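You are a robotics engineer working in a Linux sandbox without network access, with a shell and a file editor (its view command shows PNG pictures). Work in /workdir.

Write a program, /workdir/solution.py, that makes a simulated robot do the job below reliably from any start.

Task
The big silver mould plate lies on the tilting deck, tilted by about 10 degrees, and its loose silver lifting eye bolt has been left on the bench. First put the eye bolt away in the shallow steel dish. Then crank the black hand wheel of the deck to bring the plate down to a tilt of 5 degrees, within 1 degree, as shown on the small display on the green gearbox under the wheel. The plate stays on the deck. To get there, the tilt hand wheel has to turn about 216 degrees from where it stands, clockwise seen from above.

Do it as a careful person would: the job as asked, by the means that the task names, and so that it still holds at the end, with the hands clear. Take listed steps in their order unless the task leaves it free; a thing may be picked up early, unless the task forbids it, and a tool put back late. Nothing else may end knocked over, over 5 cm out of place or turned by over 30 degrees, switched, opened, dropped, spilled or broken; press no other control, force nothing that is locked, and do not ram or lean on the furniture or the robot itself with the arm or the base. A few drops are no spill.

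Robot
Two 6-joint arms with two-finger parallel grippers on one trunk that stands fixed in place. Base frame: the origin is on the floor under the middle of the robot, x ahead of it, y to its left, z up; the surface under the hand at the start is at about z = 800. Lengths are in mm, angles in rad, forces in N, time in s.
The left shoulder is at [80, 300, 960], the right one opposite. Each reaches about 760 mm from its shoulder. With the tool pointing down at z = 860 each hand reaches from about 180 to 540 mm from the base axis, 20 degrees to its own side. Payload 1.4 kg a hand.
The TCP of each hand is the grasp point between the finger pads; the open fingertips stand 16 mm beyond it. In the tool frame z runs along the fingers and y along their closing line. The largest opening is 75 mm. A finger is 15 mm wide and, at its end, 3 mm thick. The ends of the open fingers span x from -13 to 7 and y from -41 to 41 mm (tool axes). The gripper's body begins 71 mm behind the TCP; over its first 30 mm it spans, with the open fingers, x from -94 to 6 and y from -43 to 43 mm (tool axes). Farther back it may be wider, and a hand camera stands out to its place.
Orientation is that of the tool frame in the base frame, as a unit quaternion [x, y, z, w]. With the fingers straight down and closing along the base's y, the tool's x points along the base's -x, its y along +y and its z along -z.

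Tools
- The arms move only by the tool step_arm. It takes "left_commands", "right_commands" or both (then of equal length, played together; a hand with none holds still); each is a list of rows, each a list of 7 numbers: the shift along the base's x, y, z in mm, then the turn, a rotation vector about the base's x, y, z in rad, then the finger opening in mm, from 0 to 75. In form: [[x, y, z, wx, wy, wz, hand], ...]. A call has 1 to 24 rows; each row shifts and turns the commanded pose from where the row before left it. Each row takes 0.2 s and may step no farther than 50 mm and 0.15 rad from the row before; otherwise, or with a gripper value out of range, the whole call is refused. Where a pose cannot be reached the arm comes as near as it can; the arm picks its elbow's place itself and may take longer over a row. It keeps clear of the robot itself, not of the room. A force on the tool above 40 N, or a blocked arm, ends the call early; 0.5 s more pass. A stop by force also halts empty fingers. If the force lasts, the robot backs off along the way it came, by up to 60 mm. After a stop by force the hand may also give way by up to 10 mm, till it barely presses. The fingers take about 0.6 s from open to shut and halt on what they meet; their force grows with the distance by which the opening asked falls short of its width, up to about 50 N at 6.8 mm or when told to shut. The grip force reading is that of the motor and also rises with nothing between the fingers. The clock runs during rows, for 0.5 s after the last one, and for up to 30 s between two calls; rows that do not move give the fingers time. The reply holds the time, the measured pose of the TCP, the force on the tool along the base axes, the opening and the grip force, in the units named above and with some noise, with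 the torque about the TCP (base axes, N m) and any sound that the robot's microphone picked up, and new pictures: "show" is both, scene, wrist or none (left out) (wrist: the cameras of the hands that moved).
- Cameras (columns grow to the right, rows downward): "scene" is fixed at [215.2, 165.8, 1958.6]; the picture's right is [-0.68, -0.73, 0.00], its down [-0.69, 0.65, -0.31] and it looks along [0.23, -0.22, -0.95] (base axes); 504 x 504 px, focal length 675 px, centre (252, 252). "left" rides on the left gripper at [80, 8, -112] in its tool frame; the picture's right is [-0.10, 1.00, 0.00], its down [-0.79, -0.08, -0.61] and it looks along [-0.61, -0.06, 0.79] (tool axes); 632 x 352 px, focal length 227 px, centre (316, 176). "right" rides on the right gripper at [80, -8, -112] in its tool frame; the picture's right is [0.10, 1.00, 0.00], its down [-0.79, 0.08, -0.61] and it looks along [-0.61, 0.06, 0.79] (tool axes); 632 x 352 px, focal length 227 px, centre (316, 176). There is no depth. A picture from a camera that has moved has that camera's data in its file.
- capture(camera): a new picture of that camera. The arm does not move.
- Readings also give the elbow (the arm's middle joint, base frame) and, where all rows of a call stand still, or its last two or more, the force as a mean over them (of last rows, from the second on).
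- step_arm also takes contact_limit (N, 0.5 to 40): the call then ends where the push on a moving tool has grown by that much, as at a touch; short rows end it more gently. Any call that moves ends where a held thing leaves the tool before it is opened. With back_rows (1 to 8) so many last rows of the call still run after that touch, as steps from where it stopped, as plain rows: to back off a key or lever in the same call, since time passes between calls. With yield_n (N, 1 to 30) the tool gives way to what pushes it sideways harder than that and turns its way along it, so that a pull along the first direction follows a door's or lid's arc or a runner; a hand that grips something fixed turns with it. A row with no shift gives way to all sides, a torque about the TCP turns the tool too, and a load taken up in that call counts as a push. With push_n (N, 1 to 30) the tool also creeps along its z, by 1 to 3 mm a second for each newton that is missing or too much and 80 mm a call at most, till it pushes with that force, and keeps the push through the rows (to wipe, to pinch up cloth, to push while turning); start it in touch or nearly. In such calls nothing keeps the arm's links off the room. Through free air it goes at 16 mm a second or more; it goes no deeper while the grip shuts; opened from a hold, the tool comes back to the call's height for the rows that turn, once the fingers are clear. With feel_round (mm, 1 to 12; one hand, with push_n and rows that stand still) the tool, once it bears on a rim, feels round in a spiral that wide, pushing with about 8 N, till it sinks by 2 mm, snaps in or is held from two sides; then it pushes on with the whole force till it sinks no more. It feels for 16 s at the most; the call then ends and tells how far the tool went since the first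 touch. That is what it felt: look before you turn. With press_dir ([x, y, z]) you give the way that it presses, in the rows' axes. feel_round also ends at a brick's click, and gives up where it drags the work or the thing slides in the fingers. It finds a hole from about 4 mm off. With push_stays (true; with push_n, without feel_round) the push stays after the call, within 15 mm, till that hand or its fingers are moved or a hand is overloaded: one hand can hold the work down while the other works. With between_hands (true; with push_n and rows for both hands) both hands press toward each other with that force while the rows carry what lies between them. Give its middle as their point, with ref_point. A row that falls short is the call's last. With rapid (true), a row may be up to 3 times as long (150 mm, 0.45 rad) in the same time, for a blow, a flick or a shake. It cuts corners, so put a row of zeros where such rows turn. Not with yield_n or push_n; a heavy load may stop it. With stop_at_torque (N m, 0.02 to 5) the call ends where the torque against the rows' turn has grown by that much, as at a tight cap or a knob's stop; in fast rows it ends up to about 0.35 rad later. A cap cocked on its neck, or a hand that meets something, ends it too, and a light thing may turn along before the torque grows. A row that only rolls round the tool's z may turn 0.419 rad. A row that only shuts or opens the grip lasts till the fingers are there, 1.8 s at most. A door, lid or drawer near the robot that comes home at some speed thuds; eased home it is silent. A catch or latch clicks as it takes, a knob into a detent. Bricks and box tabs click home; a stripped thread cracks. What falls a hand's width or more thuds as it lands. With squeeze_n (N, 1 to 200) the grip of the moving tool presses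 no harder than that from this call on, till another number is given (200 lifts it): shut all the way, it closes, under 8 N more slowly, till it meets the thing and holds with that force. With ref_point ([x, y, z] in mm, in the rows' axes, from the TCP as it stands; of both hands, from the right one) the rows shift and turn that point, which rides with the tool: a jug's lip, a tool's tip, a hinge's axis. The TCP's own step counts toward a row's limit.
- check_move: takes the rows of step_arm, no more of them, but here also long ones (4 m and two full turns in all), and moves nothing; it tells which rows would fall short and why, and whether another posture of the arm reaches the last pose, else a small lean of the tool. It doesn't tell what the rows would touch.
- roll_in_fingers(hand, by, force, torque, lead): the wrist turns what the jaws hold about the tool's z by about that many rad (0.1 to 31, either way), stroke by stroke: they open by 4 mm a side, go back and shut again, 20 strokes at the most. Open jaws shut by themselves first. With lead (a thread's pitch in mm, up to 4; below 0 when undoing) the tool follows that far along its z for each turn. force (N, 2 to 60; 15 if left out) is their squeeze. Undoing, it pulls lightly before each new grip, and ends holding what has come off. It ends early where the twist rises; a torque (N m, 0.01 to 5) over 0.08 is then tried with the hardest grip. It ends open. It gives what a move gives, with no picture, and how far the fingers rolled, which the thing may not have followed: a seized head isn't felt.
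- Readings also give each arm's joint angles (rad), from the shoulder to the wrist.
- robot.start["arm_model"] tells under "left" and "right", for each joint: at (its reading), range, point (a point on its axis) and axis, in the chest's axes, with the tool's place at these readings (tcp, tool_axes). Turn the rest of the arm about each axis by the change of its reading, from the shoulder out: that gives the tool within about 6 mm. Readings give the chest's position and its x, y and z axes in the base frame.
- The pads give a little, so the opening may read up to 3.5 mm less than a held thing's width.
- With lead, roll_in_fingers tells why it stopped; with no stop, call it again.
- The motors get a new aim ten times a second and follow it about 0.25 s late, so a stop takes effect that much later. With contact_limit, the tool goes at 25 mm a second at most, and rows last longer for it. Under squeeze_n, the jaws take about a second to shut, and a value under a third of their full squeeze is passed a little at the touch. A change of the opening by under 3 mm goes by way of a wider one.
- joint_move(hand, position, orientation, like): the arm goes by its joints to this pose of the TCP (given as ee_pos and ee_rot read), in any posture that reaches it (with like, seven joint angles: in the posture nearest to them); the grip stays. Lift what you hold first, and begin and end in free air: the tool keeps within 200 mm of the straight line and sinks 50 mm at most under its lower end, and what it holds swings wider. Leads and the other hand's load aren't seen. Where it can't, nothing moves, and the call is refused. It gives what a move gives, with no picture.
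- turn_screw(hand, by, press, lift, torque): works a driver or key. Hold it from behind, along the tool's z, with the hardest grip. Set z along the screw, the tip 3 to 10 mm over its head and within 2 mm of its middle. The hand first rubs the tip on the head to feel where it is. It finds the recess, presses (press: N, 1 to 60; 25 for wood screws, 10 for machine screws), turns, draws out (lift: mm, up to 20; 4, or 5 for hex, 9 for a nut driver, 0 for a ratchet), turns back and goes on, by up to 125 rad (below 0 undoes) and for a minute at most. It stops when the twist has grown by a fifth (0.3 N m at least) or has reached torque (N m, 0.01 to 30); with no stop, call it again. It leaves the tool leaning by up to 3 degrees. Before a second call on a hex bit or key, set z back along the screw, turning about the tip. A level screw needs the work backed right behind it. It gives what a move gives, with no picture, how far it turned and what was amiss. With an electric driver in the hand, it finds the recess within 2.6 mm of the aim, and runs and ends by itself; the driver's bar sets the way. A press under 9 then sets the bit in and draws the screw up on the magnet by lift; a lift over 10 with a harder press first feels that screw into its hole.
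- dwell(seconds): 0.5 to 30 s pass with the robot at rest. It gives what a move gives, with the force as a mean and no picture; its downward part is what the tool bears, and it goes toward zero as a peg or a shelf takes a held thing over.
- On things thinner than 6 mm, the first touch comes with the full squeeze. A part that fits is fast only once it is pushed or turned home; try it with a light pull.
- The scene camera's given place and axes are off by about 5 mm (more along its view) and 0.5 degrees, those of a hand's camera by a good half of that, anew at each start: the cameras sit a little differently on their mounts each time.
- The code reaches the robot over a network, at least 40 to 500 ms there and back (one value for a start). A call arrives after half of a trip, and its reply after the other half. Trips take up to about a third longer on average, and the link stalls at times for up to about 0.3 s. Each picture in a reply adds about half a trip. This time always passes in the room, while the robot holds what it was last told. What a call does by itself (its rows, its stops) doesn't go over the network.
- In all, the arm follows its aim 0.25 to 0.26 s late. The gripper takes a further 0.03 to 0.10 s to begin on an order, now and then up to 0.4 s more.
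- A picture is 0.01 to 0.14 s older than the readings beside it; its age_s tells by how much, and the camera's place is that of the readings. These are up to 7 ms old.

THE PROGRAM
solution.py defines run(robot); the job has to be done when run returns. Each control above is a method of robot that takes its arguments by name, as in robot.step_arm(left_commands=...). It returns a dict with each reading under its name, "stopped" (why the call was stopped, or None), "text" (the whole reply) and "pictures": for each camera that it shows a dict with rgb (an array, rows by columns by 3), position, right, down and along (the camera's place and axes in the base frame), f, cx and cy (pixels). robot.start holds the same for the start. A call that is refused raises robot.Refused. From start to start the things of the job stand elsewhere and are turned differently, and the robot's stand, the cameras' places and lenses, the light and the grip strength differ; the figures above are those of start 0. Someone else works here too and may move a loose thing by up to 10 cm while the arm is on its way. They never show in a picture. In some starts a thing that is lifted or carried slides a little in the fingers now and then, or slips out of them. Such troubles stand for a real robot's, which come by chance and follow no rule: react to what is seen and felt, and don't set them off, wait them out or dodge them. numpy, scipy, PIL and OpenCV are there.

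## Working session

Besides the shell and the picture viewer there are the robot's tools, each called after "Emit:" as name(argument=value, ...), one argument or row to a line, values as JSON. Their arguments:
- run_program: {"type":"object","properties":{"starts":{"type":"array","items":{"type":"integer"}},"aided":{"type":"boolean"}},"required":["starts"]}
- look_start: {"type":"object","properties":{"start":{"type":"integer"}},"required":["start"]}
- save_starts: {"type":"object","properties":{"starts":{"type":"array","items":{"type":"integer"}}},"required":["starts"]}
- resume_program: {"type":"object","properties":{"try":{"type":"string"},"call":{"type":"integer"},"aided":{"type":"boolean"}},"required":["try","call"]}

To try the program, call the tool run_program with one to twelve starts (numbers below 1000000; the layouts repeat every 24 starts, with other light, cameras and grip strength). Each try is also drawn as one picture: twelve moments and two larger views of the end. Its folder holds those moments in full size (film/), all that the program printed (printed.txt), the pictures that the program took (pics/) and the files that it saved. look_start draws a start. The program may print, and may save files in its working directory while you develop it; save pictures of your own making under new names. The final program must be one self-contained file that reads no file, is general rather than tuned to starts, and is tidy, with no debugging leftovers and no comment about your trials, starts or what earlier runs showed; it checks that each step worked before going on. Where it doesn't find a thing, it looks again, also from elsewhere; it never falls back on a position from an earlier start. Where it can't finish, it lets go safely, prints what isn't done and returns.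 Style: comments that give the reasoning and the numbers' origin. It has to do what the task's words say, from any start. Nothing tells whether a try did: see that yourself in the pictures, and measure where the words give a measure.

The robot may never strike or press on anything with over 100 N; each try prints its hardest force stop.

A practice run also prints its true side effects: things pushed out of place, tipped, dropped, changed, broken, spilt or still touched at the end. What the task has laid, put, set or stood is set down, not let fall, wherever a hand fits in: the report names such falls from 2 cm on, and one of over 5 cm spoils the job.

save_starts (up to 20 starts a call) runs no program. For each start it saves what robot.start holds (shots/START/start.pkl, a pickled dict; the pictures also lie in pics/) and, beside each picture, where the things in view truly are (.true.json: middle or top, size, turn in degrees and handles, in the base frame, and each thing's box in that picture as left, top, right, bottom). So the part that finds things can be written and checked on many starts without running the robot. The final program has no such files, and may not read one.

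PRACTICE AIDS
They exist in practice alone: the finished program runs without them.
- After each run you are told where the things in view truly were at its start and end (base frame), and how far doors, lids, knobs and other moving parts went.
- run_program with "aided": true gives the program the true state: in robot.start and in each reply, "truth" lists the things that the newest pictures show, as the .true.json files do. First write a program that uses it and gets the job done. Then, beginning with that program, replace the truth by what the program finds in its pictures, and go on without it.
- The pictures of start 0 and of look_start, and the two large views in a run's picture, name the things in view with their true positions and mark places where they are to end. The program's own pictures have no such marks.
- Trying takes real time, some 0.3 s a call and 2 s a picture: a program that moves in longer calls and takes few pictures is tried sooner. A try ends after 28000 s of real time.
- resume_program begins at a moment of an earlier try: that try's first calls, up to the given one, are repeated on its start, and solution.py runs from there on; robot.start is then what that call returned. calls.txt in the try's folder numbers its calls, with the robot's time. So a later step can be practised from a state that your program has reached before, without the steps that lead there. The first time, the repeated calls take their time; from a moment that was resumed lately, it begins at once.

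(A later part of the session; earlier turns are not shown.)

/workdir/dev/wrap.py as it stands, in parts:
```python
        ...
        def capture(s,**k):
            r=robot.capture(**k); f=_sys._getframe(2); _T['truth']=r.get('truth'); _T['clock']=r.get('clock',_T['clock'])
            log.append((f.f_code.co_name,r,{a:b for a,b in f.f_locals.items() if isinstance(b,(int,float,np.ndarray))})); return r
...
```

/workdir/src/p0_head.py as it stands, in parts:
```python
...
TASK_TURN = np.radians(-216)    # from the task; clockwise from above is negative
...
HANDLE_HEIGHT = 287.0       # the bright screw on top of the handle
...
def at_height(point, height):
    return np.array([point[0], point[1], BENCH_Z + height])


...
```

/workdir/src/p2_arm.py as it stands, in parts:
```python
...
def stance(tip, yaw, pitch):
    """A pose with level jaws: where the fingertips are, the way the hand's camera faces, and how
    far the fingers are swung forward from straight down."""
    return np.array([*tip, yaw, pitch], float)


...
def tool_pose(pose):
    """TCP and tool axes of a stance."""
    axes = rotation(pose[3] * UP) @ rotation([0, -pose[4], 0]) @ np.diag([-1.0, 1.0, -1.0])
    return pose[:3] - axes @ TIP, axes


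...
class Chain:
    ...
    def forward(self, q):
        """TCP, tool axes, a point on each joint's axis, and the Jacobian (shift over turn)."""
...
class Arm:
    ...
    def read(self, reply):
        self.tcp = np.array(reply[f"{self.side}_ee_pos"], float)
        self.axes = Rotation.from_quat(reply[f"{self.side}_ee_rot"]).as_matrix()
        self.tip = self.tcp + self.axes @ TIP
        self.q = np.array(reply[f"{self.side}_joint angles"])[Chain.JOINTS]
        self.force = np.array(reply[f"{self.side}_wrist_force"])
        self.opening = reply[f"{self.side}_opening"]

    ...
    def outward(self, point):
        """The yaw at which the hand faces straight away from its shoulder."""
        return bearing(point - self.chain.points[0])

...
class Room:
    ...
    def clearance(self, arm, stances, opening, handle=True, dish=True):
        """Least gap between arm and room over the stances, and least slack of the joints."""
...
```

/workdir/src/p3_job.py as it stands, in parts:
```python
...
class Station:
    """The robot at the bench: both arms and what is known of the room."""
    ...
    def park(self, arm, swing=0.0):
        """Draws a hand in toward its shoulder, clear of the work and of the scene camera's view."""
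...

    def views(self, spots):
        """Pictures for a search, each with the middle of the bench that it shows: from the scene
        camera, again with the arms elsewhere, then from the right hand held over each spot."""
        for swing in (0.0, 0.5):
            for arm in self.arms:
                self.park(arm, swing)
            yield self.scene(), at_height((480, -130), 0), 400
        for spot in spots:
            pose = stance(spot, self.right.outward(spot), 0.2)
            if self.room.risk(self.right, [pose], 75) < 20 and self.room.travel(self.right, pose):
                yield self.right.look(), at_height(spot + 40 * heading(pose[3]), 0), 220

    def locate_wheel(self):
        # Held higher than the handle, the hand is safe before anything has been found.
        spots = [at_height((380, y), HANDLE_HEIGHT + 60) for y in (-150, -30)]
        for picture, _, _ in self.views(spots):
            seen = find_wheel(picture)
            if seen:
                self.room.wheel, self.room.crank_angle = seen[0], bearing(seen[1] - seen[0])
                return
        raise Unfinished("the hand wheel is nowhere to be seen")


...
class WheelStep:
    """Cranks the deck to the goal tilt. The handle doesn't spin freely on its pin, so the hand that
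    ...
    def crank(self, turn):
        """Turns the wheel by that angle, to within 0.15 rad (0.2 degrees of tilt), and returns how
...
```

```bash
cd /workdir; sed -n 290,500p src/p3_job.py; cat dev/build.sh; cat dev/wrap.py; cat dev/x1.py
```

```text
                # Back to where it came from, so that the scene camera has a free view.
                if not self.carry(lifted):
                    return
                dish = find_dish(self.station.scene(), self.room.dish, 150)
                if dish is None:
                    return
                self.room.dish, seen_from_above = dish, True
            elif dish is not None and apart(dish, self.room.dish) > 8:
                self.room.dish = dish
            elif not (arm.touch_down(self.bench - 20) and self.holds()):
                return
            elif arm.tip[2] - self.bench < (DISH_FLOOR_HEIGHT + DISH_HEIGHT) / 2:   # not on the rim
                along = arm.pose[3] + flip
                self.bolt = arm.tip + ahead * heading(arm.pose[3]) - BOLT_MIDDLE * heading(along), along
                arm.set_grip(self.RELEASE)
                return
            else:
                seen_from_above = False
                arm.rise_to(plan[2] + 10)
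        self.carry(lifted)      # over free bench, where it can be set down

    def let_go(self):
        """Opens the hand, but only once what it still holds rests on something, and lifts it."""
        arm = self.arm
        if arm.grip == 0:
            if arm.opening > 2:
                arm.touch_down(BENCH_Z - 20)
            arm.set_grip(self.RELEASE)
        arm.rise_to(self.bench + self.LOOK + 15)


# ----------------------------------------------------------------------------------- the wheel

class WheelStep:
    """Cranks the deck to the goal tilt. The handle doesn't spin freely on its pin, so the hand that
    grips it has to turn with the wheel; that takes several strokes, with a new grip for each."""

    PUSH = 8.0                  # given ahead of the 13 N that the wheel takes, so the arm lags little
    GRIP_BELOW = 22.0           # the handle is thickest that far below its top
    THICKNESS = 14.0, 28.0      # openings that mean the 22 mm handle is between the pads
    BACK_OFF = 60.0             # takes the open fingers well clear of the handle

    def __init__(self, station):
        self.station, self.room = station, station.room

    def run(self):
        reckoned = GOAL_TILT - TASK_TURN / WHEEL_PER_TILT
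        for corrections_left in reversed(range(4)):
            shown = self.read_tilt(reckoned)
            tilt = reckoned if shown is None else shown
            if abs(tilt - GOAL_TILT) <= 0.5 or not corrections_left:    # half of what is allowed
                break
            reckoned = tilt + self.crank((GOAL_TILT - tilt) * WHEEL_PER_TILT) / WHEEL_PER_TILT
        if abs(tilt - GOAL_TILT) >= 1:
            raise Unfinished(f"the deck stands at {tilt:.1f} degrees")
        if shown is None:
            print(f"The display can't be read; by the wheel's turn the tilt is {tilt:.1f} degrees.")
        else:
            print(f"The display shows {shown:.1f} degrees.")

    def read_tilt(self, expected):
        """What the display shows to the left hand's camera, or None. A reading that isn't close to
        the expected one has to come from two places alike, and even then be plausible."""
        arm, readings = self.station.left, []
        self.station.park(self.station.right)
        display = at_height(self.room.wheel[:2] + DISPLAY_OFFSET, DISPLAY_HEIGHT)
        for offset, yaw in (((-55, 10, 68), -0.2), ((-75, -15, 75), 0.0), ((-50, 30, 55), -0.4)):
            if self.room.travel(arm, stance(display + offset, yaw, 0.7)):
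                reading = read_display(arm.look(), display)
                if reading is not None and abs(reading - expected) < (3 if reading in readings else 0.6):
                    return reading
                readings.append(reading)
        return None

    def crank(self, turn):
        """Turns the wheel by that angle, to within 0.15 rad (0.2 degrees of tilt), and returns how
        far it has gone."""
        done, push, failed, busy = 0.0, self.PUSH, [], self.station.left
        while (turn - done) * np.sign(turn) > 0.15:
            if len(failed) == 6:
                raise Unfinished(f"the hand wheel lacks {np.degrees(abs(turn - done)):.0f} degrees")
            arm, plan, span = self.plan_stroke(turn - done, busy, failed)
            if arm is not busy:
                self.station.park(busy)
                busy = arm
            try:
                top = self.take_handle(arm, plan)
                felt = 0.0 if top is None else self.stroke(arm, span, top, push)
            finally:
                self.let_go(arm)
            moved = self.measure_turn(arm, felt)
            done += moved
            if moved / span < 0.5:
                failed.append((arm, plan))
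                if top is not None:
                    push = min(push + 6, 20)
        return done

    def holding(self, turn, yaw, pitch):
        """The stance that has the handle, after that turn, 5 mm deeper than the pads' middle."""
        fingers = np.sin(pitch) * heading(yaw) - np.cos(pitch) * UP
        return stance(self.room.handle(turn) - self.GRIP_BELOW * UP + (TIP[2] + 5) * fingers, yaw, pitch)

    def plan_stroke(self, turn, busy, failed):
        """Arm, first stance and angle of the next stroke: as long and as clear of the deck as can
        be, with the wrist turned by 0.8 rad at most, and unlike those that have failed."""
        room = self.room
        steps = np.linspace(0, turn, int(abs(turn) / 0.15) + 2)[1:]
        best, choice = np.inf, None
        for arm, pitch, swing in itertools.product(self.station.arms, (0.96, 1.12, 1.27),
                                                   np.arange(-0.75, 0.8, 0.15)):
            first = self.holding(0, arm.outward(room.handle()) + swing, pitch)
            risk = room.risk(arm, [backed(first, by) for by in (0, 55, 110)], 75, handle=False)
            tried = sum(other is arm and abs(pose[3] - first[3]) < 0.25 for other, pose in failed)
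            for step in steps:
                pose = self.holding(step, first[3] + step, pitch)
                if risk - 25 >= best or abs(pose[3] - arm.outward(pose[:3])) > 0.8:
                    break
                risk = max(risk, room.risk(arm, [pose, backed(pose, self.BACK_OFF)], 75, handle=False))
                cost = (risk - 12 * abs(step) - 4 * (step == turn) + abs(swing + step / 2)
                        + 3 * (arm is not busy) + 12 * tried)
                if cost < best and (abs(step) > 0.45 or step == turn):
                    best, choice = cost, (arm, first, step)
        if choice is None:
            raise Unfinished("the crank handle is out of reach")
        return choice

    def take_handle(self, arm, plan):
        """Closes in on the handle in two steps, with a look before each, and grips it. Returns its
        top as the arm's readings place it, or None if it isn't held."""
        top = self.room.handle()
        hold = plan[:3] - top
        arm.grip = 75.0
        if not self.room.travel(arm, backed(plan, 110)):
            return None
        for gap in (55, 0):
            top = find_handle(arm.look(), top)
            if top is None:
                return None
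            target = top + hold - gap * heading(plan[3])
            if not (arm.shift(target - arm.tip) and arm.settle(target, 4)):
                return None
        arm.set_grip(0)
        return top if self.THICKNESS[0] < arm.opening < self.THICKNESS[1] else None

    def stroke(self, arm, turn, top, push):
        """Swings the hand about the wheel's axis as if it were a part of the wheel, and returns how
        far the handle has come round by the arm's readings."""
        angle = self.room.crank_angle
        tcp, axes, q = arm.tcp, arm.axes, arm.q
        held = axes.T @ (top - self.GRIP_BELOW * UP - tcp) * [1, 0, 1]      # the jaws centre it
        centre = tcp + axes @ held - CRANK_RADIUS * heading(angle)
        steps = np.linspace(0, turn, int(abs(turn) / 0.08) + 2)            # 24 mm/s at the handle
        poses = []
        for step, share in [(0, 0.5), *((step, 1) for step in steps), (turn, 0.5), (turn, 0)]:
            turned = rotation(step * UP)
            q = arm.chain.inverse(centre + turned @ (tcp - centre), turned @ axes, q)
            if q is None:
                break
            way = heading(angle + step + np.sign(turn) * np.pi / 2)
            poses.append(arm.chain.pressing(q, share * push * way))
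        arm.follow(poses)
        arm.pose = arm.read_stance()
        arm.follow([tool_pose(arm.pose)])       # unloaded, the hand won't jump as it opens
        return turn + wrap(bearing(arm.tcp + arm.axes @ held - centre) - angle - turn)

    def let_go(self, arm):
        if arm.grip == 0:
            arm.set_grip(75.0)
        if apart(arm.tip, self.room.wheel) < CRANK_RADIUS + 40 and arm.tip[2] > BENCH_Z + WHEEL_HEIGHT:
            arm.move(backed(arm.pose, self.BACK_OFF), speed=100)

    def measure_turn(self, arm, felt):
        """How far the wheel has really turned; the scene camera tells it to a few degrees. Unless it
        sees the handle about where the arm felt it, it looks again with the arm drawn back."""
        room = self.room
        before = room.crank_angle
        room.crank_angle += felt
        for swing in (None, 0.0, 0.5):
            if swing is not None:
                self.station.park(arm, swing)
            seen = find_wheel(self.station.scene())
            if seen and apart(seen[0], room.wheel) < 15:
                surprise = wrap(bearing(seen[1] - seen[0]) - room.crank_angle)
                if abs(surprise) < 0.4 or swing is not None:
                    room.crank_angle += surprise
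                    break
        return room.crank_angle - before


def run(robot):
    station = Station(robot)
    bolt, wheel = BoltStep(station), WheelStep(station)
    to_do = ["put the eye bolt into the dish", "crank the deck to 5 degrees"]
    try:
        station.locate_wheel()
        bolt.run()
        print("The eye bolt lies in the dish.")
        to_do.pop(0)
        wheel.run()
        to_do = ["make sure that the eye bolt is still in the dish"]
        bolt.run()
    except (Unfinished, robot.Refused) as trouble:
        print(f"Not done: {', then '.join(to_do)}; {trouble}.")
        for arm in station.arms:
            try:
                station.park(arm)
            except (Unfinished, robot.Refused):
                print(f"The {arm.side} hand stays where it is, open.")
cd /workdir; cat src/p0_head.py src/p1_vision.py src/p2_arm.py src/p3_job.py "$@" > solution.py
if [ -n "$1" ]; then sed -i 's/^    return found$/    SCORES.append(best); return found/; s/^        if first < 0.75 or/        SCORES.append((round(float(best),2),round(float(first),2),round(float(first-second),2)))\n&/' solution.py; fi

# ---- practice only: trace, and keep every reply that has a picture
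import pickle as _pk, sys as _sys
np.set_printoptions(precision=1,suppress=True,linewidth=170)
SCORES=[]; _T={'clock':0,'truth':None}; TRACE=open('trace.txt','w')
def _p(*a): print(f"{_T['clock']:6.1f}",*a,file=TRACE,flush=True)
def _f(x):
    if isinstance(x,(tuple,list)): return '('+' '.join(map(_f,x))+')'
    if isinstance(x,Arm): return x.side
    if isinstance(x,(float,np.floating)): return f'{x:.2f}'
    return str(x)
def _true(n,k):
    t=[t for t in _T['truth'] or [] if t['name']==n]
    return _f([t[0].get(x) for x in k]) if t else ''
def _trace(name,tn,keys):
    g=globals()[name]
    def f(p,*a,**k):
        SCORES.clear(); r=g(p,*a,**k)
        _p('   ',name,'scene' if p['position'][2]>1500 else 'hand',_f(r),'score',_f(SCORES),'true',_true(tn,keys)); return r
    globals()[name]=f
_trace('find_bolt','eye bolt',('centre','yaw')); _trace('find_dish','steel parts dish',('centre',)); _trace('find_wheel','tilt hand wheel',('now',))
_trace('find_handle','',()); _trace('read_display','tilt hand wheel',('now',))
def _meth(c,name,extra=lambda s,a:''):
    g=getattr(c,name)
    def f(s,*a,**k):
        r=g(s,*a,**k); _p(name,_f(r),extra(s,a)); return r
    setattr(c,name,f)
_meth(BoltStep,'plan_grasp'); _meth(BoltStep,'pick',lambda s,a:_f([s.arm.opening,s.arm.tip])); _meth(BoltStep,'carry',lambda s,a:_f([a[0],s.arm.tip,s.arm.opening]))
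_meth(Arm,'touch_down',lambda s,a:_f([s.tip,s.force])); _meth(WheelStep,'plan_stroke'); _meth(WheelStep,'take_handle',lambda s,a:_f(a[0].opening))
_meth(WheelStep,'stroke',lambda s,a:_f([a[1],a[3],a[0].force])); _meth(WheelStep,'measure_turn')
_run=run
def run(robot):
    log=[('start',robot.start,{})]; steps=[]
    class W:
        def __getattr__(s,k): return getattr(robot,k)
        def step_arm(s,**k):
            r=robot.step_arm(**k); _T['clock']=r['clock']; side=list(k)[0][:-9]
            f=_sys._getframe(1); names=[]
            while f: names.append(f.f_code.co_name); f=f.f_back
            steps.append((r['clock'],side,names[:6],r[side+'_ee_pos'],r[side+'_ee_rot'],r[side+'_wrist_force'],r[side+'_opening'],r['stopped']))
            if r['stopped']: _p('STOP',side,r['stopped'],names[1:5],r[side+'_ee_pos'],r[side+'_wrist_force'])
            return r
        def capture(s,**k):
            r=robot.capture(**k); f=_sys._getframe(2); _T['truth']=r.get('truth'); _T['clock']=r.get('clock',_T['clock'])
            log.append((f.f_code.co_name,r,{a:b for a,b in f.f_locals.items() if isinstance(b,(int,float,np.ndarray))})); return r
    try: _run(W())
    finally: _pk.dump(log,open('log.pkl','wb')); _pk.dump(steps,open('steps.pkl','wb'))
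_meth(BoltStep,'make_room',lambda s,a:_f([s.arm.tip])); _meth(BoltStep,'lift',lambda s,a:_f([s.arm.tip,s.arm.opening])); _meth(BoltStep,'finger_room')
# staged test: drag the dish against the bolt, then do the bolt step
def run(robot):
    st=Station(robot); b=BoltStep(st); st.locate_wheel(); b.locate(); arm=st.right
    def T(n): return [t for t in robot.capture(camera='scene')['truth'] if t['name']==n]
    eye,along=b.bolt; g=eye+BOLT_GRIP*heading(along); d=st.room.dish
    side=heading(along+np.pi/2); side=side*np.sign(side@(d-g))
    want=at_height(g+80*side,0)
    pose=b.plan_placing(0.35)[1]; arm.grip=0
    st.room.travel(arm,raised(pose,52)); seen=b.dish_below(); want=want+seen-d
    way=heading(bearing(want-seen)); start=np.r_[seen[:2],834]
    for target in (np.r_[seen[:2],arm.tip[2]],start,np.r_[want[:2],834]+60*way,np.r_[want[:2],834]+30*way):
        arm.shift(target-arm.tip,speed=50); arm.settle(target,3)
    b.let_go(); st.park(arm)
    print('staged',[(t['name'][-4:],t['centre'],t['yaw'],t['tilt']) for t in T('eye bolt')+T('steel parts dish')])
    b.run()
```

```bash
cd /workdir; cut -c1-220 runs/025_start20/trace.txt; ls runs/025_start20 runs/025_start20/film
```

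```text
   3.2     find_wheel scene ([ 597.    13.5 1028. ] [ 602.   -46.5 1087. ]) score () true (455.70)
   3.2     find_dish scene [435.  -71.5 800. ] score (0.70) true ((429.00 -69.00 821.00))
   3.2     find_bolt scene ([ 292. -133.  805.] 2.06) score (0.75) true ((281.00 -106.00 804.00) 118.00)
   7.3     find_dish hand [432.  -74.5 800. ] score (0.54) true ((429.00 -69.00 821.00))
  24.6     find_dish scene [340.5 -64.  800. ] score (0.69) true ((336.00 -59.00 821.00))
  24.6     find_bolt scene ([ 292. -133.  805.] 2.02) score (0.54) true ((281.00 -106.00 804.00) 118.00)
  24.6 finger_room -18.16 
  24.6 finger_room -18.16 
  28.4     find_dish hand [340.5 -65.5 800. ] score (0.54) true ((336.00 -59.00 821.00))
  38.4 make_room None ([376.1 -50.8 832.5])
  44.9     find_dish scene [366. -55. 800.] score (0.71) true ((362.00 -50.00 821.00))
  44.9     find_bolt scene ([ 292. -133.  805.] 2.06) score (0.91) true ((281.00 -106.00 804.00) 118.00)
  44.9 finger_room 10.24 
  44.9 plan_grasp [269.2 -93.3 800.    2.4   0.1] 
  51.1     find_bolt hand ([ 298.9 -136.2  811. ] 2.09) score (0.96) true ((281.00 -106.00 804.00) 118.00)
  51.1     find_dish hand [363.4 -46.7 800. ] score (0.45) true ((362.00 -50.00 821.00))
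  51.1 finger_room 8.72 
  55.4     find_bolt hand ([ 301.  -135.9  811. ] 2.06) score (0.92) true ((281.00 -106.00 804.00) 118.00)
  55.4     find_dish hand [364.  -51.9 800. ] score (0.35) true ((359.00 -48.00 825.00))
  55.4 finger_room 3.14 
  55.4 pick False (36.20 [286.  -90.9 828.5])
  62.6     find_dish scene [363.  -53.5 800. ] score (0.70) true ((359.00 -48.00 821.00))
  62.6     find_bolt scene ([ 292. -133.  805.] 2.06) score (0.91) true ((281.00 -106.00 804.00) 118.00)
  62.6 finger_room 8.12 
  62.6 plan_grasp [269.2 -93.3 800.    2.4   0.1] 
  68.8     find_bolt hand ([ 299.1 -136.2  811. ] 2.09) score (0.96) true ((281.00 -106.00 804.00) 118.00)
  68.8     find_dish hand [361.1 -45.2 800. ] score (0.46) true ((359.00 -48.00 821.00))
  68.8 finger_room 7.48 
  73.0     find_bolt hand ([ 301.2 -135.3  811. ] 2.06) score (0.95) true ((281.00 -106.00 804.00) 118.00)
  73.0     find_dish hand None score (0.35) true ((354.00 -47.00 835.00))
  78.2 touch_down True ([282.4 -92.6 816.2] [-0.8  0.4  6.9])
  78.2     find_bolt hand ([ 304.4 -136.6  821.2] 2.06) score (0.79) true ((281.00 -106.00 804.00) 118.00)
  78.2     find_dish hand None score (0.35) true ((358.00 -39.00 845.00))
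  80.2 pick False (0.00 [284.5 -90.2 812. ])
  88.6     find_dish scene [379.5 -34.  800. ] score (0.72) true ((375.00 -30.00 821.00))
  88.6     find_bolt scene ([ 292. -133.  805.] 2.06) score (0.90) true ((281.00 -106.00 804.00) 118.00)
  88.6 finger_room 31.87 
  88.6 plan_grasp [270.4 -92.4 800.    2.1   0.2] 
  94.1     find_bolt hand ([ 298.9 -140.1  821.2] 2.09) score (0.89) true ((281.00 -106.00 804.00) 118.00)
  94.1     find_dish hand [376.9 -29.1 800. ] score (0.56) true ((375.00 -30.00 821.00))
  94.1 finger_room 32.28 
  96.6     find_bolt hand ([ 301.4 -141.9  821.2] 2.06) score (0.79) true ((281.00 -106.00 804.00) 118.00)
  96.6     find_dish hand [375.4 -39.9 800. ] score (0.49) true ((375.00 -30.00 821.00))
  96.6 finger_room 22.29 
 105.7 touch_down True ([ 281.3 -101.1  801.3] [0.2 1.6 5.6])
 105.7     find_bolt hand ([ 298.3 -136.1  806.3] 2.06) score (0.95) true ((281.00 -106.00 804.00) 118.00)
 105.7     find_dish hand [372.8 -44.1 800. ] score (0.35) true ((375.00 -30.00 821.00))
 105.7 finger_room 17.12 
 107.7 pick True (6.30 [ 273.2 -106.1  801.1])
 109.0 lift True ([ 275.9 -103.3  845.8] 6.30)
 109.8 carry False ([369.1 -32.9 856.3   1.9   0.2] [ 276.2 -103.1  854.3] 0.00)
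 116.7     find_dish scene [379.5 -34.  800. ] score (0.72) true ((375.00 -30.00 821.00))
 116.7     find_bolt scene ([ 274. -101.  805.] 2.06) score (0.81) true ((263.00 -74.00 804.00) 118.00)
 116.7 finger_room 37.13 
 116.7 plan_grasp [252.4 -60.4 800.    2.1   0.2] 
 122.1     find_bolt hand ([ 279.5 -104.8  806.3] 2.06) score (0.98) true ((263.00 -74.00 804.00) 118.00)
 122.1     find_dish hand [380.  -16.3 800. ] score (0.41) true ((375.00 -30.00 821.00))
 122.1 finger_room 38.73 
 126.2     find_bolt hand ([ 280.5 -103.7  806.3] 2.06) score (0.96) true ((263.00 -74.00 804.00) 118.00)
 126.2     find_dish hand [374.5 -14.7 800. ] score (0.37) true ((375.00 -30.00 821.00))
 126.2 finger_room 32.98 
 133.6 touch_down True ([261.9 -59.1 800.5] [-0.7 -0.6  3.6])
 133.6     find_bolt hand ([ 279.9 -103.1  805.5] 2.06) score (0.85) true ((263.00 -74.00 804.00) 118.00)
 133.6     find_dish hand [374.4  -8.1 800. ] score (0.35) true ((375.00 -30.00 821.00))
 133.6 finger_room 36.05 
 136.1 pick True (6.30 [256.6 -61.1 801.4])
 137.4 lift True ([257.4 -62.5 845.5] 7.80)
 138.6 STOP right stopped in row 1 (right hand): the held thing left the tool; the commanded pose is now the measured one ['move', 'shift', 'settle', 'carry'] [260.1, -66.6, 869.5] [0.2, 0.3, 0.9]
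 138.6 carry False ([366.5  11.9 855.5   1.9   0.2] [257.5 -62.1 854.2] 0.10)
 145.5     find_dish scene [379.5 -34.  800. ] score (0.72) true ((375.00 -30.00 821.00))
 145.5     find_bolt scene ([268. -92. 805.] 2.13) score (0.79) true ((255.00 -66.00 804.00) 122.00)
 145.5 finger_room 44.75 
 145.5 plan_grasp [243.6 -53.  800.    2.1   0.3] 
 151.1     find_bolt hand ([273.3 -94.8 805.5] 2.16) score (0.96) true ((255.00 -66.00 804.00) 122.00)
 151.1     find_dish hand None score (0.35) true ((375.00 -30.00 821.00))
 153.7     find_bolt hand ([275.  -94.8 805.5] 2.16) score (0.95) true ((255.00 -66.00 804.00) 122.00)
 153.7     find_dish hand None score (0.35) true ((375.00 -30.00 821.00))
 159.7 touch_down True ([250.7 -57.5 801.1] [-1.7  0.   5. ])
 159.7     find_bolt hand ([274.7 -94.5 806.1] 2.13) score (0.79) true ((255.00 -66.00 804.00) 122.00)
 159.7     find_dish hand None score (0.35) true ((375.00 -30.00 821.00))
 161.7 pick True (6.10 [249.2 -57.3 801.5])
 163.1 lift True ([247.1 -60.3 845.3] 6.10)
 166.2 carry True ([373.6 -16.3 856.1   1.9   0.3] [372.7 -17.9 856.2] 6.10)
 166.2     find_dish hand [375.  -32.5 800. ] score (0.42) true ((375.00 -30.00 821.00))
 177.2 touch_down True ([374.7 -14.9 815.6] [-1.5 -0.8  1.8])
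 184.3     find_dish scene [379.5 -35.5 800. ] score (0.72) true ((375.00 -30.00 821.00))
 184.3     find_bolt scene ([387. -57. 805.] 1.88) score (0.82) true ((378.00 -27.00 818.00) 108.00)
runs/025_start20:
calls.txt
film
film.png
log.pkl
pics
printed.txt
solution.py
steps.pkl
trace.txt

runs/025_start20/film:
00_0s.png
01_9s.png
02_25s.png
03_38s.png
04_51s.png
05_63s.png
06_89s.png
07_100s.png
08_117s.png
09_139s.png
10_172s.png
11_184s.png
```

```bash
cd /workdir; python - <<'E'
import json,glob
for d in sorted(glob.glob('shots/*'),key=lambda s:int(s.split('/')[1]))[:24]:
    f=glob.glob(d+'/**/*scene*.true.json',recursive=True)
    if not f: continue
    t=json.load(open(f[0]))
    t=t if isinstance(t,list) else t.get('things',t)
    print(d,[(x['name'][:10],x.get('centre') or x.get('top'),x.get('yaw')) for x in t if any(k in x['name'] for k in('deck','wheel','bolt','dish','plate'))])
E
cat > dev/x2.py <<'E'
# staged test: the scene camera shows nothing
def _blind(self):
    p=dict(self.robot.capture(camera='scene')['pictures']['scene']); p['rgb']=np.full_like(p['rgb'],90); return p
Station.scene=_blind
E
sh dev/build.sh dev/x2.py dev/wrap.py
```

```text
shots/0 [('eye bolt', [334.0, -109.0, 804.0], -83.0), ('steel part', [587.0, -233.0, 821.0], -14.0), ('tilt hand ', [546.0, 55.0, 1021.0], None), ('tilting de', [769.0, 530.0, 889.0], None)]
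shots/1 [('eye bolt', [459.0, -53.0, 804.0], 143.0), ('steel part', [564.0, -268.0, 821.0], -161.0), ('tilt hand ', [596.0, 55.0, 1021.0], None)]
shots/2 [('eye bolt', [326.0, -104.0, 804.0], 1.0), ('steel part', [556.0, -65.0, 821.0], 79.0), ('tilt hand ', [596.0, 55.0, 1021.0], None)]
shots/3 [('eye bolt', [273.0, 19.0, 804.0], 146.0), ('steel part', [573.0, -127.0, 821.0], 78.0), ('tilt hand ', [546.0, 105.0, 1021.0], None)]
shots/4 [('eye bolt', [329.0, -8.0, 804.0], 30.0), ('steel part', [396.0, -162.0, 821.0], -86.0), ('tilt hand ', [546.0, 55.0, 1021.0], None), ('tilting de', [769.0, 530.0, 889.0], None)]
shots/5 [('eye bolt', [266.0, 21.0, 804.0], -127.0), ('steel part', [438.0, -22.0, 821.0], -13.0), ('tilt hand ', [546.0, 105.0, 1021.0], None)]
shots/6 [('eye bolt', [282.0, -63.0, 804.0], -4.0), ('steel part', [425.0, -65.0, 821.0], 95.0), ('tilt hand ', [596.0, 55.0, 1021.0], None)]
shots/7 [('eye bolt', [354.0, -32.0, 804.0], -74.0), ('steel part', [534.0, -201.0, 821.0], 120.0), ('tilt hand ', [596.0, 55.0, 1021.0], None)]
shots/8 [('eye bolt', [346.0, -24.0, 804.0], 90.0), ('steel part', [556.0, -80.0, 821.0], 129.0), ('tilt hand ', [596.0, 55.0, 1021.0], None)]
shots/9 [('eye bolt', [283.0, -70.0, 804.0], -164.0), ('steel part', [563.0, -183.0, 821.0], -171.0), ('tilt hand ', [596.0, 55.0, 1021.0], None)]
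shots/10 [('eye bolt', [282.0, -114.0, 804.0], -162.0), ('steel part', [458.0, -195.0, 821.0], -76.0), ('tilt hand ', [546.0, 5.0, 1021.0], None), ('tilting de', [769.0, 480.0, 889.0], None), ('mould plat', [775.0, 484.0, 993.0], -90.0)]
shots/11 [('eye bolt', [329.0, -96.0, 804.0], 26.0), ('steel part', [486.0, -135.0, 821.0], -70.0), ('tilt hand ', [596.0, 55.0, 1021.0], None)]
shots/12 [('eye bolt', [286.0, -110.0, 804.0], -169.0), ('steel part', [455.0, -107.0, 821.0], 103.0), ('tilt hand ', [596.0, 5.0, 1021.0], None)]
shots/13 [('eye bolt', [354.0, -190.0, 804.0], -119.0), ('steel part', [520.0, -290.0, 821.0], -133.0), ('tilt hand ', [596.0, 5.0, 1021.0], None)]
shots/14 [('eye bolt', [280.0, 60.0, 804.0], -81.0), ('steel part', [549.0, -151.0, 821.0], 120.0), ('tilt hand ', [596.0, 105.0, 1021.0], None)]
shots/15 [('eye bolt', [265.0, -78.0, 804.0], -17.0), ('steel part', [490.0, -159.0, 821.0], -29.0), ('tilt hand ', [546.0, 5.0, 1021.0], None), ('tilting de', [769.0, 480.0, 889.0], None), ('mould plat', [775.0, 484.0, 993.0], -90.0)]
shots/16 [('eye bolt', [301.0, -89.0, 804.0], 113.0), ('steel part', [460.0, -197.0, 821.0], -25.0), ('tilt hand ', [596.0, 5.0, 1021.0], None)]
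shots/17 [('eye bolt', [385.0, 49.0, 804.0], -64.0), ('steel part', [399.0, -129.0, 821.0], -107.0), ('tilt hand ', [596.0, 105.0, 1021.0], None)]
shots/18 [('eye bolt', [382.0, -160.0, 804.0], 142.0), ('steel part', [547.0, -115.0, 821.0], -170.0), ('tilt hand ', [546.0, 5.0, 1021.0], None), ('tilting de', [769.0, 480.0, 889.0], None), ('mould plat', [775.0, 484.0, 993.0], -90.0)]
shots/19 [('eye bolt', [340.0, -47.0, 804.0], -4.0), ('steel part', [380.0, -219.0, 821.0], -18.0), ('tilt hand ', [596.0, 5.0, 1021.0], None)]
shots/20 [('eye bolt', [281.0, -106.0, 804.0], 118.0), ('steel part', [429.0, -69.0, 821.0], -161.0), ('tilt hand ', [596.0, 5.0, 1021.0], None)]
shots/21 [('eye bolt', [353.0, 28.0, 804.0], -156.0), ('steel part', [362.0, -132.0, 821.0], -50.0), ('tilt hand ', [546.0, 105.0, 1021.0], None)]
shots/22 [('eye bolt', [340.0, -45.0, 804.0], -140.0), ('steel part', [548.0, -304.0, 821.0], 81.0), ('tilt hand ', [646.0, 5.0, 1021.0], None)]
shots/23 [('eye bolt', [330.0, -16.0, 804.0], -118.0), ('steel part', [522.0, -225.0, 821.0], 142.0), ('tilt hand ', [546.0, 105.0, 1021.0], None)]
```

Emit:
run_program(
  starts=[1,7,13,18],
  aided=true,
)

```text
start 1: the program ran to its end; ended at 12 s after 8 calls; force stops 0; side effects: none; picture: runs/026_start1/film.png
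truly, at the start (base frame, mm): eye bolt middle [459.0, -53.0, 804.0], turned 143.0 degrees; steel parts dish middle [564.0, -268.0, 821.0], turned -161.0 degrees; tilt hand wheel middle [596.0, 55.0, 1021.0], turned to 455.7 degrees (shut 0.0, open 2160.0)
truly, at the end (base frame, mm): eye bolt middle [459.0, -53.0, 804.0], turned 143.0 degrees; steel parts dish middle [564.0, -268.0, 821.0], turned -161.0 degrees; tilt hand wheel middle [596.0, 55.0, 1021.0], turned to 455.7 degrees (shut 0.0, open 2160.0)
truly, parts that move: tilt hand wheel turns from 0 (shut) to 2160 (open) degrees: 455.7 at the start, 455.7 to 455.7 on the way, 455.7 at the end
Not done: put the eye bolt into the dish, then crank the deck to 5 degrees; the hand wheel is nowhere to be seen.

start 7: the program ran to its end; ended at 11 s after 8 calls; force stops 0; side effects: none; picture: runs/026_start7/film.png
truly, at the start (base frame, mm): eye bolt middle [354.0, -32.0, 804.0], turned -74.0 degrees; steel parts dish middle [534.0, -201.0, 821.0], turned 120.0 degrees; tilt hand wheel middle [596.0, 55.0, 1021.0], turned to 455.7 degrees (shut 0.0, open 2160.0)
truly, at the end (base frame, mm): eye bolt middle [354.0, -32.0, 804.0], turned -74.0 degrees; steel parts dish middle [534.0, -201.0, 821.0], turned 120.0 degrees; tilt hand wheel middle [596.0, 55.0, 1021.0], turned to 455.7 degrees (shut 0.0, open 2160.0)
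truly, parts that move: tilt hand wheel turns from 0 (shut) to 2160 (open) degrees: 455.7 at the start, 455.7 to 455.7 on the way, 455.7 at the end
Not done: put the eye bolt into the dish, then crank the deck to 5 degrees; the hand wheel is nowhere to be seen.

start 13: the program ran to its end; ended at 11 s after 8 calls; force stops 0; side effects: none; picture: runs/026_start13/film.png
truly, at the start (base frame, mm): eye bolt middle [354.0, -190.0, 804.0], turned -119.0 degrees; steel parts dish middle [520.0, -290.0, 821.0], turned -133.0 degrees; tilt hand wheel middle [596.0, 5.0, 1021.0], turned to 455.7 degrees (shut 0.0, open 2160.0)
truly, at the end (base frame, mm): eye bolt middle [354.0, -190.0, 804.0], turned -119.0 degrees; steel parts dish middle [520.0, -290.0, 821.0], turned -133.0 degrees; tilt hand wheel middle [596.0, 5.0, 1021.0], turned to 455.7 degrees (shut 0.0, open 2160.0)
truly, parts that move: tilt hand wheel turns from 0 (shut) to 2160 (open) degrees: 455.7 at the start, 455.7 to 455.7 on the way, 455.7 at the end
Not done: put the eye bolt into the dish, then crank the deck to 5 degrees; the hand wheel is nowhere to be seen.

start 18: the program ran to its end; ended at 12 s after 8 calls; force stops 0; side effects: none; picture: runs/026_start18/film.png
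truly, at the start (base frame, mm): eye bolt middle [382.0, -160.0, 804.0], turned 142.0 degrees; steel parts dish middle [547.0, -115.0, 821.0], turned -170.0 degrees; tilt hand wheel middle [546.0, 5.0, 1021.0], turned to 455.7 degrees (shut 0.0, open 2160.0); tilting deck middle [769.0, 480.0, 889.0], turned to 9.5 degrees (shut 0.0, open 45.0); mould plate middle [775.0, 484.0, 993.0], turned -90.0 degrees
truly, at the end (base frame, mm): eye bolt middle [382.0, -160.0, 804.0], turned 142.0 degrees; steel parts dish middle [547.0, -115.0, 821.0], turned -170.0 degrees; tilt hand wheel middle [546.0, 5.0, 1021.0], turned to 455.7 degrees (shut 0.0, open 2160.0)
truly, parts that move: tilt hand wheel turns from 0 (shut) to 2160 (open) degrees: 455.7 at the start, 455.7 to 455.7 on the way, 455.7 at the end; tilting deck turns from 0 (shut) to 45 (open) degrees: 9.5 at the start, 9.5 to 9.5 on the way, 9.5 at the end
Not done: put the eye bolt into the dish, then crank the deck to 5 degrees; the hand wheel is nowhere to be seen.
```

```bash
cd /workdir; cat runs/026_start1/trace.txt; cat runs/026_start1/calls.txt | cut -c1-150; ls runs/026_start1/pics; python - <<'E'
import cv2,glob,numpy as np
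ims=[cv2.imread(f) for s in (1,13,18) for f in sorted(glob.glob(f'runs/026_start{s}/pics/*right.png'))[-2:]]
cv2.imwrite('view/m.png',np.vstack([np.hstack(ims[i:i+2]) for i in range(0,len(ims),2)]))
E
```

```text
   3.5     find_wheel scene None score () true (455.70)
   8.0     find_wheel scene None score () true (455.70)
1 1.7 s step_arm
2 3.5 s step_arm
3 4.0 s capture
4 6.2 s step_arm
5 8.0 s step_arm
6 8.2 s capture
7 10.3 s step_arm
8 12.2 s step_arm
000_left.json
000_left.png
000_right.json
000_right.png
000_scene.json
000_scene.png
003_scene.json
003_scene.png
006_scene.json
006_scene.pngTraceback (most recent call last):
  File "<stdin>", line 3, in <module>
    return _nx.concatenate(arrs, 0, dtype=dtype, casting=casting)
           ~~~~~~~~~~~~~~~^^^^^^^^^^^^^^^^^^^^^^^^^^^^^^^^^^^^^^^
ValueError: all the input array dimensions except for the concatenation axis must match exactly, but along dimension 1, the array at index 0 has size 1264 and the array at index 1 has size 632
```

View /workdir/view/m.png

```text
The path /workdir/view/m.png does not exist. Please provide a valid path.
```

```bash
cd /workdir; cat > dev/k1.py <<'E'
import sys,pickle; sys.path.insert(0,'/workdir')
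import numpy as np
src=''.join(open(f'/workdir/src/{n}.py').read() for n in('p0_head','p1_vision','p2_arm','p3_job'))
exec(src)
st=pickle.load(open('shots/0/start.pkl','rb'))
class R: start=st
S=Station(R); arm=S.right
print(arm.chain.limits)
for y in(-150,-30):
 for x in (320,380,440,500):
  for h in (260,300,350,400):
    out=[]
    for pitch in (0.2,0.35,0.5,0.65,0.8,1.0):
        p=stance(at_height((x,y),h),arm.outward(np.array([x,y,0])),pitch)
        g,s=S.room.clearance(arm,[p],75)
        tcp,ax=tool_pose(p); cam=tcp+ax@[80,-8,-112]
        out.append(f'{s:5.2f}({cam[0]:.0f},{cam[2]:.0f})' if s>-1 else '   -           ')
    print(x,y,h,*out)
E
python dev/k1.py
```

```text
[[-2.58309  3.01942]
 [-1.53589  2.05949]
 [ 0.03491  3.05433]
 [-1.53589  1.53589]
 [ 0.03491  3.10669]
 [-2.05949  2.05949]]
320 -150 260  0.00(232,1169)  0.18(219,1152)  0.36(209,1133)  0.54(200,1112)  0.72(195,1090)  0.55(192,1060)
320 -150 300    -             0.01(219,1192)  0.20(209,1173)  0.39(200,1152)  0.57(195,1130)  0.74(192,1100)
320 -150 350    -               -               -             0.18(200,1202)  0.38(195,1180)  0.65(192,1150)
320 -150 400    -               -               -               -             0.16(195,1230)  0.47(192,1200)
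380 -150 260    -             0.17(274,1152)  0.38(263,1133)  0.58(254,1112)  0.79(249,1090)  0.65(246,1060)
380 -150 300    -               -             0.20(263,1173)  0.42(254,1152)  0.64(249,1130)  0.83(246,1100)
380 -150 350    -               -               -             0.19(254,1202)  0.43(249,1180)  0.74(246,1150)
380 -150 400    -               -               -               -             0.18(249,1230)  0.54(246,1200)
440 -150 260    -             0.07(330,1152)  0.34(319,1133)  0.59(310,1112)  0.83(304,1090)  0.79(302,1060)
440 -150 300    -               -             0.13(319,1173)  0.41(310,1152)  0.66(304,1130)  0.97(302,1100)
440 -150 350    -               -               -             0.13(310,1202)  0.44(304,1180)  0.79(302,1150)
440 -150 400    -               -               -               -             0.12(304,1230)  0.57(302,1200)
500 -150 260    -               -             0.21(376,1133)  0.54(367,1112)  0.81(362,1090)  0.98(359,1060)
500 -150 300    -               -               -             0.33(367,1152)  0.64(362,1130)  1.01(359,1100)
500 -150 350    -               -               -               -             0.37(362,1180)  0.79(359,1150)
500 -150 400    -               -               -               -               -             0.54(359,1200)
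320 -30 260    -             0.14(242,1152)  0.37(233,1133)  0.59(227,1112)  0.81(223,1090)  0.70(220,1060)
320 -30 300    -               -             0.18(233,1173)  0.42(227,1152)  0.65(223,1130)  0.88(220,1100)
320 -30 350    -               -               -             0.18(227,1202)  0.44(223,1180)  0.76(220,1150)
320 -30 400    -               -               -               -             0.17(223,1230)  0.55(220,1200)
380 -30 260    -             0.03(293,1152)  0.33(283,1133)  0.58(276,1112)  0.83(271,1090)  0.82(269,1060)
380 -30 300    -               -             0.10(283,1173)  0.40(276,1152)  0.66(271,1130)  0.99(269,1100)
380 -30 350    -               -               -             0.10(276,1202)  0.43(271,1180)  0.79(269,1150)
380 -30 400    -               -               -               -             0.09(271,1230)  0.57(269,1200)
440 -30 260    -               -             0.21(336,1133)  0.53(328,1112)  0.81(323,1090)  0.99(321,1060)
440 -30 300    -               -               -             0.32(328,1152)  0.64(323,1130)  1.01(321,1100)
440 -30 350    -               -               -               -             0.37(323,1180)  0.79(321,1150)
440 -30 400    -               -               -               -               -             0.54(321,1200)
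500 -30 260    -               -               -             0.40(383,1112)  0.75(377,1090)  1.15(375,1060)
500 -30 300    -               -               -               -             0.55(377,1130)  0.98(375,1100)
500 -30 350    -               -               -               -               -             0.72(375,1150)
500 -30 400    -               -               -               -               -             0.15(375,1200)
```

```bash
cd /workdir; python - <<'E'
p='src/p3_job.py'; s=open(p).read()
s=s.replace("def views(self, spots):","def views(self, spots, pitch=0.2):")
s=s.replace("pose = stance(spot, self.right.outward(spot), 0.2)","pose = stance(spot, self.right.outward(spot), pitch)")
s=s.replace("""        # Held higher than the handle, the hand is safe before anything has been found.
        spots = [at_height((380, y), HANDLE_HEIGHT + 60) for y in (-150, -30)]
        for picture, _, _ in self.views(spots):""","""        # Held higher than the handle, the hand is safe before anything has been found. The wrist
        # only gets that high with the fingers swung forward.
        spots = [at_height(spot, HANDLE_HEIGHT + 60) for spot in ((440, -30), (440, -150), (360, 0))]
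        for picture, _, _ in self.views(spots, pitch=0.65):""")
open(p,'w').write(s)
E
sh dev/build.sh dev/x2.py dev/wrap.py
```

```text
(no output)
```

Emit:
run_program(
  starts=[1,3,13,18],
  aided=true,
)

```text
start 1: the program ran to its end; ended at 217 s after 130 calls; force stops 0; side effects: none; picture: runs/027_start1/film.png
truly, at the start (base frame, mm): eye bolt middle [459.0, -53.0, 804.0], turned 143.0 degrees; steel parts dish middle [564.0, -268.0, 821.0], turned -161.0 degrees; tilt hand wheel middle [596.0, 55.0, 1021.0], turned to 455.7 degrees (shut 0.0, open 2160.0)
truly, at the end (base frame, mm): eye bolt middle [572.0, -274.0, 818.0], turned 163.0 degrees; steel parts dish middle [564.0, -268.0, 821.0], turned -161.0 degrees; tilt hand wheel middle [599.0, 74.0, 1021.0], turned to 248.2 degrees (shut 0.0, open 2160.0)
truly, parts that move: tilt hand wheel turns from 0 (shut) to 2160 (open) degrees: 455.7 at the start, 248.2 to 455.7 on the way, 248.2 at the end
The eye bolt lies in the dish.
The display shows 5.2 degrees.

start 3: the program ran to its end; ended at 299 s after 178 calls; force stops 0; side effects: none; picture: runs/027_start3/film.png
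truly, at the start (base frame, mm): eye bolt middle [273.0, 19.0, 804.0], turned 146.0 degrees; steel parts dish middle [573.0, -127.0, 821.0], turned 78.0 degrees; tilt hand wheel middle [546.0, 105.0, 1021.0], turned to 455.7 degrees (shut 0.0, open 2160.0)
truly, at the end (base frame, mm): eye bolt middle [592.0, -121.0, 818.0], turned 180.0 degrees; steel parts dish middle [573.0, -127.0, 821.0], turned 78.0 degrees; tilt hand wheel middle [546.0, 105.0, 1021.0], turned to 455.7 degrees (shut 0.0, open 2160.0)
truly, parts that move: tilt hand wheel turns from 0 (shut) to 2160 (open) degrees: 455.7 at the start, 455.7 to 455.7 on the way, 455.7 at the end
The right arm stopped in row 5 (right hand): the held thing left the tool; the commanded pose is now the measured one
The eye bolt lies in the dish.
Not done: crank the deck to 5 degrees; the hand wheel lacks 216 degrees.

start 13: the program ran to its end; ended at 204 s after 124 calls; force stops 0; side effects: none; picture: runs/027_start13/film.png
truly, at the start (base frame, mm): eye bolt middle [354.0, -190.0, 804.0], turned -119.0 degrees; steel parts dish middle [520.0, -290.0, 821.0], turned -133.0 degrees; tilt hand wheel middle [596.0, 5.0, 1021.0], turned to 455.7 degrees (shut 0.0, open 2160.0)
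truly, at the end (base frame, mm): eye bolt middle [524.0, -281.0, 818.0], turned -133.0 degrees; steel parts dish middle [520.0, -290.0, 821.0], turned -133.0 degrees; tilt hand wheel middle [597.0, 25.0, 1021.0], turned to 260.4 degrees (shut 0.0, open 2160.0)
truly, parts that move: tilt hand wheel turns from 0 (shut) to 2160 (open) degrees: 455.7 at the start, 260.4 to 455.7 on the way, 260.4 at the end
The eye bolt lies in the dish.
The display shows 5.4 degrees.

start 18: the program ran to its end; ended at 128 s after 85 calls; force stops 0; side effects: none; picture: runs/027_start18/film.png
truly, at the start (base frame, mm): eye bolt middle [382.0, -160.0, 804.0], turned 142.0 degrees; steel parts dish middle [547.0, -115.0, 821.0], turned -170.0 degrees; tilt hand wheel middle [546.0, 5.0, 1021.0], turned to 455.7 degrees (shut 0.0, open 2160.0); tilting deck middle [769.0, 480.0, 889.0], turned to 9.5 degrees (shut 0.0, open 45.0); mould plate middle [775.0, 484.0, 993.0], turned -90.0 degrees
truly, at the end (base frame, mm): eye bolt middle [561.0, -121.0, 818.0], turned -159.0 degrees; steel parts dish middle [547.0, -114.0, 821.0], turned -170.0 degrees; tilt hand wheel middle [546.0, 5.0, 1021.0], turned to 455.7 degrees (shut 0.0, open 2160.0)
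truly, parts that move: tilt hand wheel turns from 0 (shut) to 2160 (open) degrees: 455.7 at the start, 455.7 to 455.7 on the way, 455.7 at the end; tilting deck turns from 0 (shut) to 45 (open) degrees: 9.5 at the start, 9.5 to 9.5 on the way, 9.5 at the end
Not done: put the eye bolt into the dish, then crank the deck to 5 degrees; the eye bolt is nowhere to be seen.
```

```bash
cd /workdir; for s in 1 13; do grep -E "find_wheel hand" runs/027_start$s/trace.txt; done; echo; grep -E "find_wheel hand|find_handle|plan_stroke|take_handle|display" runs/027_start3/trace.txt | cut -c1-200; echo; grep -v scene runs/027_start18/trace.txt | cut -c1-200
```

```text
  12.4     find_wheel hand ([ 602.   53. 1028.] [ 605.5   -6.  1087. ]) score () true (455.70)
  11.5     find_wheel hand ([ 591.   17. 1028.] [ 615.5  -36.5 1087. ]) score () true (455.70)

  12.8     find_wheel hand ([ 549.5  111.5 1028. ] [ 606.5  131.  1087. ]) score () true (455.70)
 203.6     read_display hand 9.50 score ((0.86 0.93 0.19) (0.86 0.92 0.13)) true (455.70)
 203.6 plan_stroke (left [ 622.7  136.  1053.     0.3    1. ] -1.30) 
 208.3     find_handle hand None score (0.60) true 
 208.3 take_handle None 75.00
 218.5 plan_stroke (left [ 623.5  130.9 1053.    -0.     1. ] -0.72) 
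 224.5     find_handle hand None score (0.60) true 
 224.5 take_handle None 75.00
 234.2 plan_stroke (left [ 622.7  136.  1053.     0.3    1. ] -1.30) 
 239.8     find_handle hand None score (0.60) true 
 239.8 take_handle None 75.00
 250.3 plan_stroke (left [ 623.5  130.9 1053.    -0.     1. ] -0.72) 
 256.1     find_handle hand None score (0.60) true 
 256.1 take_handle None 75.00
 266.0 plan_stroke (left [ 622.7  136.  1053.     0.3    1. ] -1.30) 
 271.8     find_handle hand None score (0.60) true 
 271.8 take_handle None 75.00
 281.4 plan_stroke (left [ 623.5  130.9 1053.    -0.     1. ] -0.72) 
 287.2     find_handle hand None score (0.60) true 
 287.2 take_handle None 75.00

  12.5     find_wheel hand ([ 541.     6.5 1028. ] [ 544.5  -52.5 1087. ]) score () true (455.70)
  27.8     find_dish hand None score (0.35) true ((547.00 -115.00 821.00))
  27.8     find_bolt hand ([ 402.3 -180.   805. ] 2.48) score (0.80) true ((382.00 -160.00 804.00) 142.00)
  31.3     find_dish hand None score (0.35) true ((547.00 -115.00 821.00))
  34.3     find_dish hand None score (0.35) true ((547.00 -115.00 821.00))
  38.8     find_dish hand [ 546.9 -120.5  800. ] score (0.60) true ((547.00 -115.00 821.00))
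  38.8 finger_room 93.03 
  38.8 plan_grasp [ 373.9 -157.9  800.    -0.7    0.3] 
  43.1     find_bolt hand ([ 397.1 -175.3  811. ] 2.48) score (0.90) true ((382.00 -160.00 804.00) 142.00)
  43.1     find_dish hand [ 536.1 -115.3  800. ] score (0.43) true ((547.00 -115.00 821.00))
  43.1 finger_room 87.54 
  46.7     find_bolt hand ([ 395.3 -173.4  811. ] 2.48) score (0.80) true ((382.00 -160.00 804.00) 142.00)
  46.7     find_dish hand None score (0.35) true ((547.00 -115.00 821.00))
  60.3 touch_down True ([ 368.7 -150.5  802.8] [0.8 0.5 6.2])
  60.3     find_bolt hand ([ 397.7 -174.5  807.8] 2.48) score (0.77) true ((382.00 -160.00 804.00) 142.00)
  60.3     find_dish hand None score (0.35) true ((547.00 -115.00 821.00))
  63.0 pick True (6.30 [ 368.3 -151.9  802.5])
  64.8 lift True ([ 406.  -150.7  851.1] 6.30)
  71.3 carry True ([ 525.8 -129.1  857.8    0.4    0.3] [ 523.9 -129.1  858.1] 6.30)
  71.3     find_dish hand [ 552.6 -115.3  800. ] score (0.41) true ((547.00 -115.00 821.00))
  73.5 carry True ([ 543.6 -128.9  857.8    0.4    0.3] [ 541.4 -128.8  859.1] 6.30)
  73.5     find_dish hand [ 552.6 -115.3  800. ] score (0.46) true ((547.00 -115.00 821.00))
  90.1 touch_down True ([ 545.1 -127.7  816.3] [-2.7 -0.8  2.8])
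 108.4     find_dish hand None score (0.35) true ((547.00 -114.00 821.00))
 108.4     find_bolt hand None score (0.52) true ((561.00 -121.00 818.00) -159.00)
 111.7     find_dish hand None score (0.35) true ((547.00 -114.00 821.00))
 111.7     find_bolt hand None score (0.52) true ((561.00 -121.00 818.00) -159.00)
 114.7     find_dish hand None score (0.35) true ((547.00 -114.00 821.00))
 114.7     find_bolt hand None score (0.52) true ((561.00 -121.00 818.00) -159.00)
 119.5     find_dish hand [ 546.9 -120.5  800. ] score (0.58) true ((547.00 -114.00 821.00))
 119.5     find_bolt hand None score (0.52) true ((561.00 -121.00 818.00) -159.00)
 123.6     find_bolt hand None score (0.52) true ((561.00 -121.00 818.00) -159.00)
```

```bash
cd /workdir; cat > dev/x3.py <<'E'
# staged test: overshoot, then let the wheel step come back (even starts of x); or no display
def run(robot):
    global TASK_TURN, read_display
    st=Station(robot); st.locate_wheel(); w=WheelStep(st)
    if st.room.wheel[0]>575:
        w.crank(np.radians(-280)); TASK_TURN=np.radians(64); print('overshot')
    else:
        read_display=lambda *a: None
    w.run()
    for a in st.arms: st.park(a)
E
sh dev/build.sh dev/x3.py dev/wrap.py
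```

```text
(no output)
```

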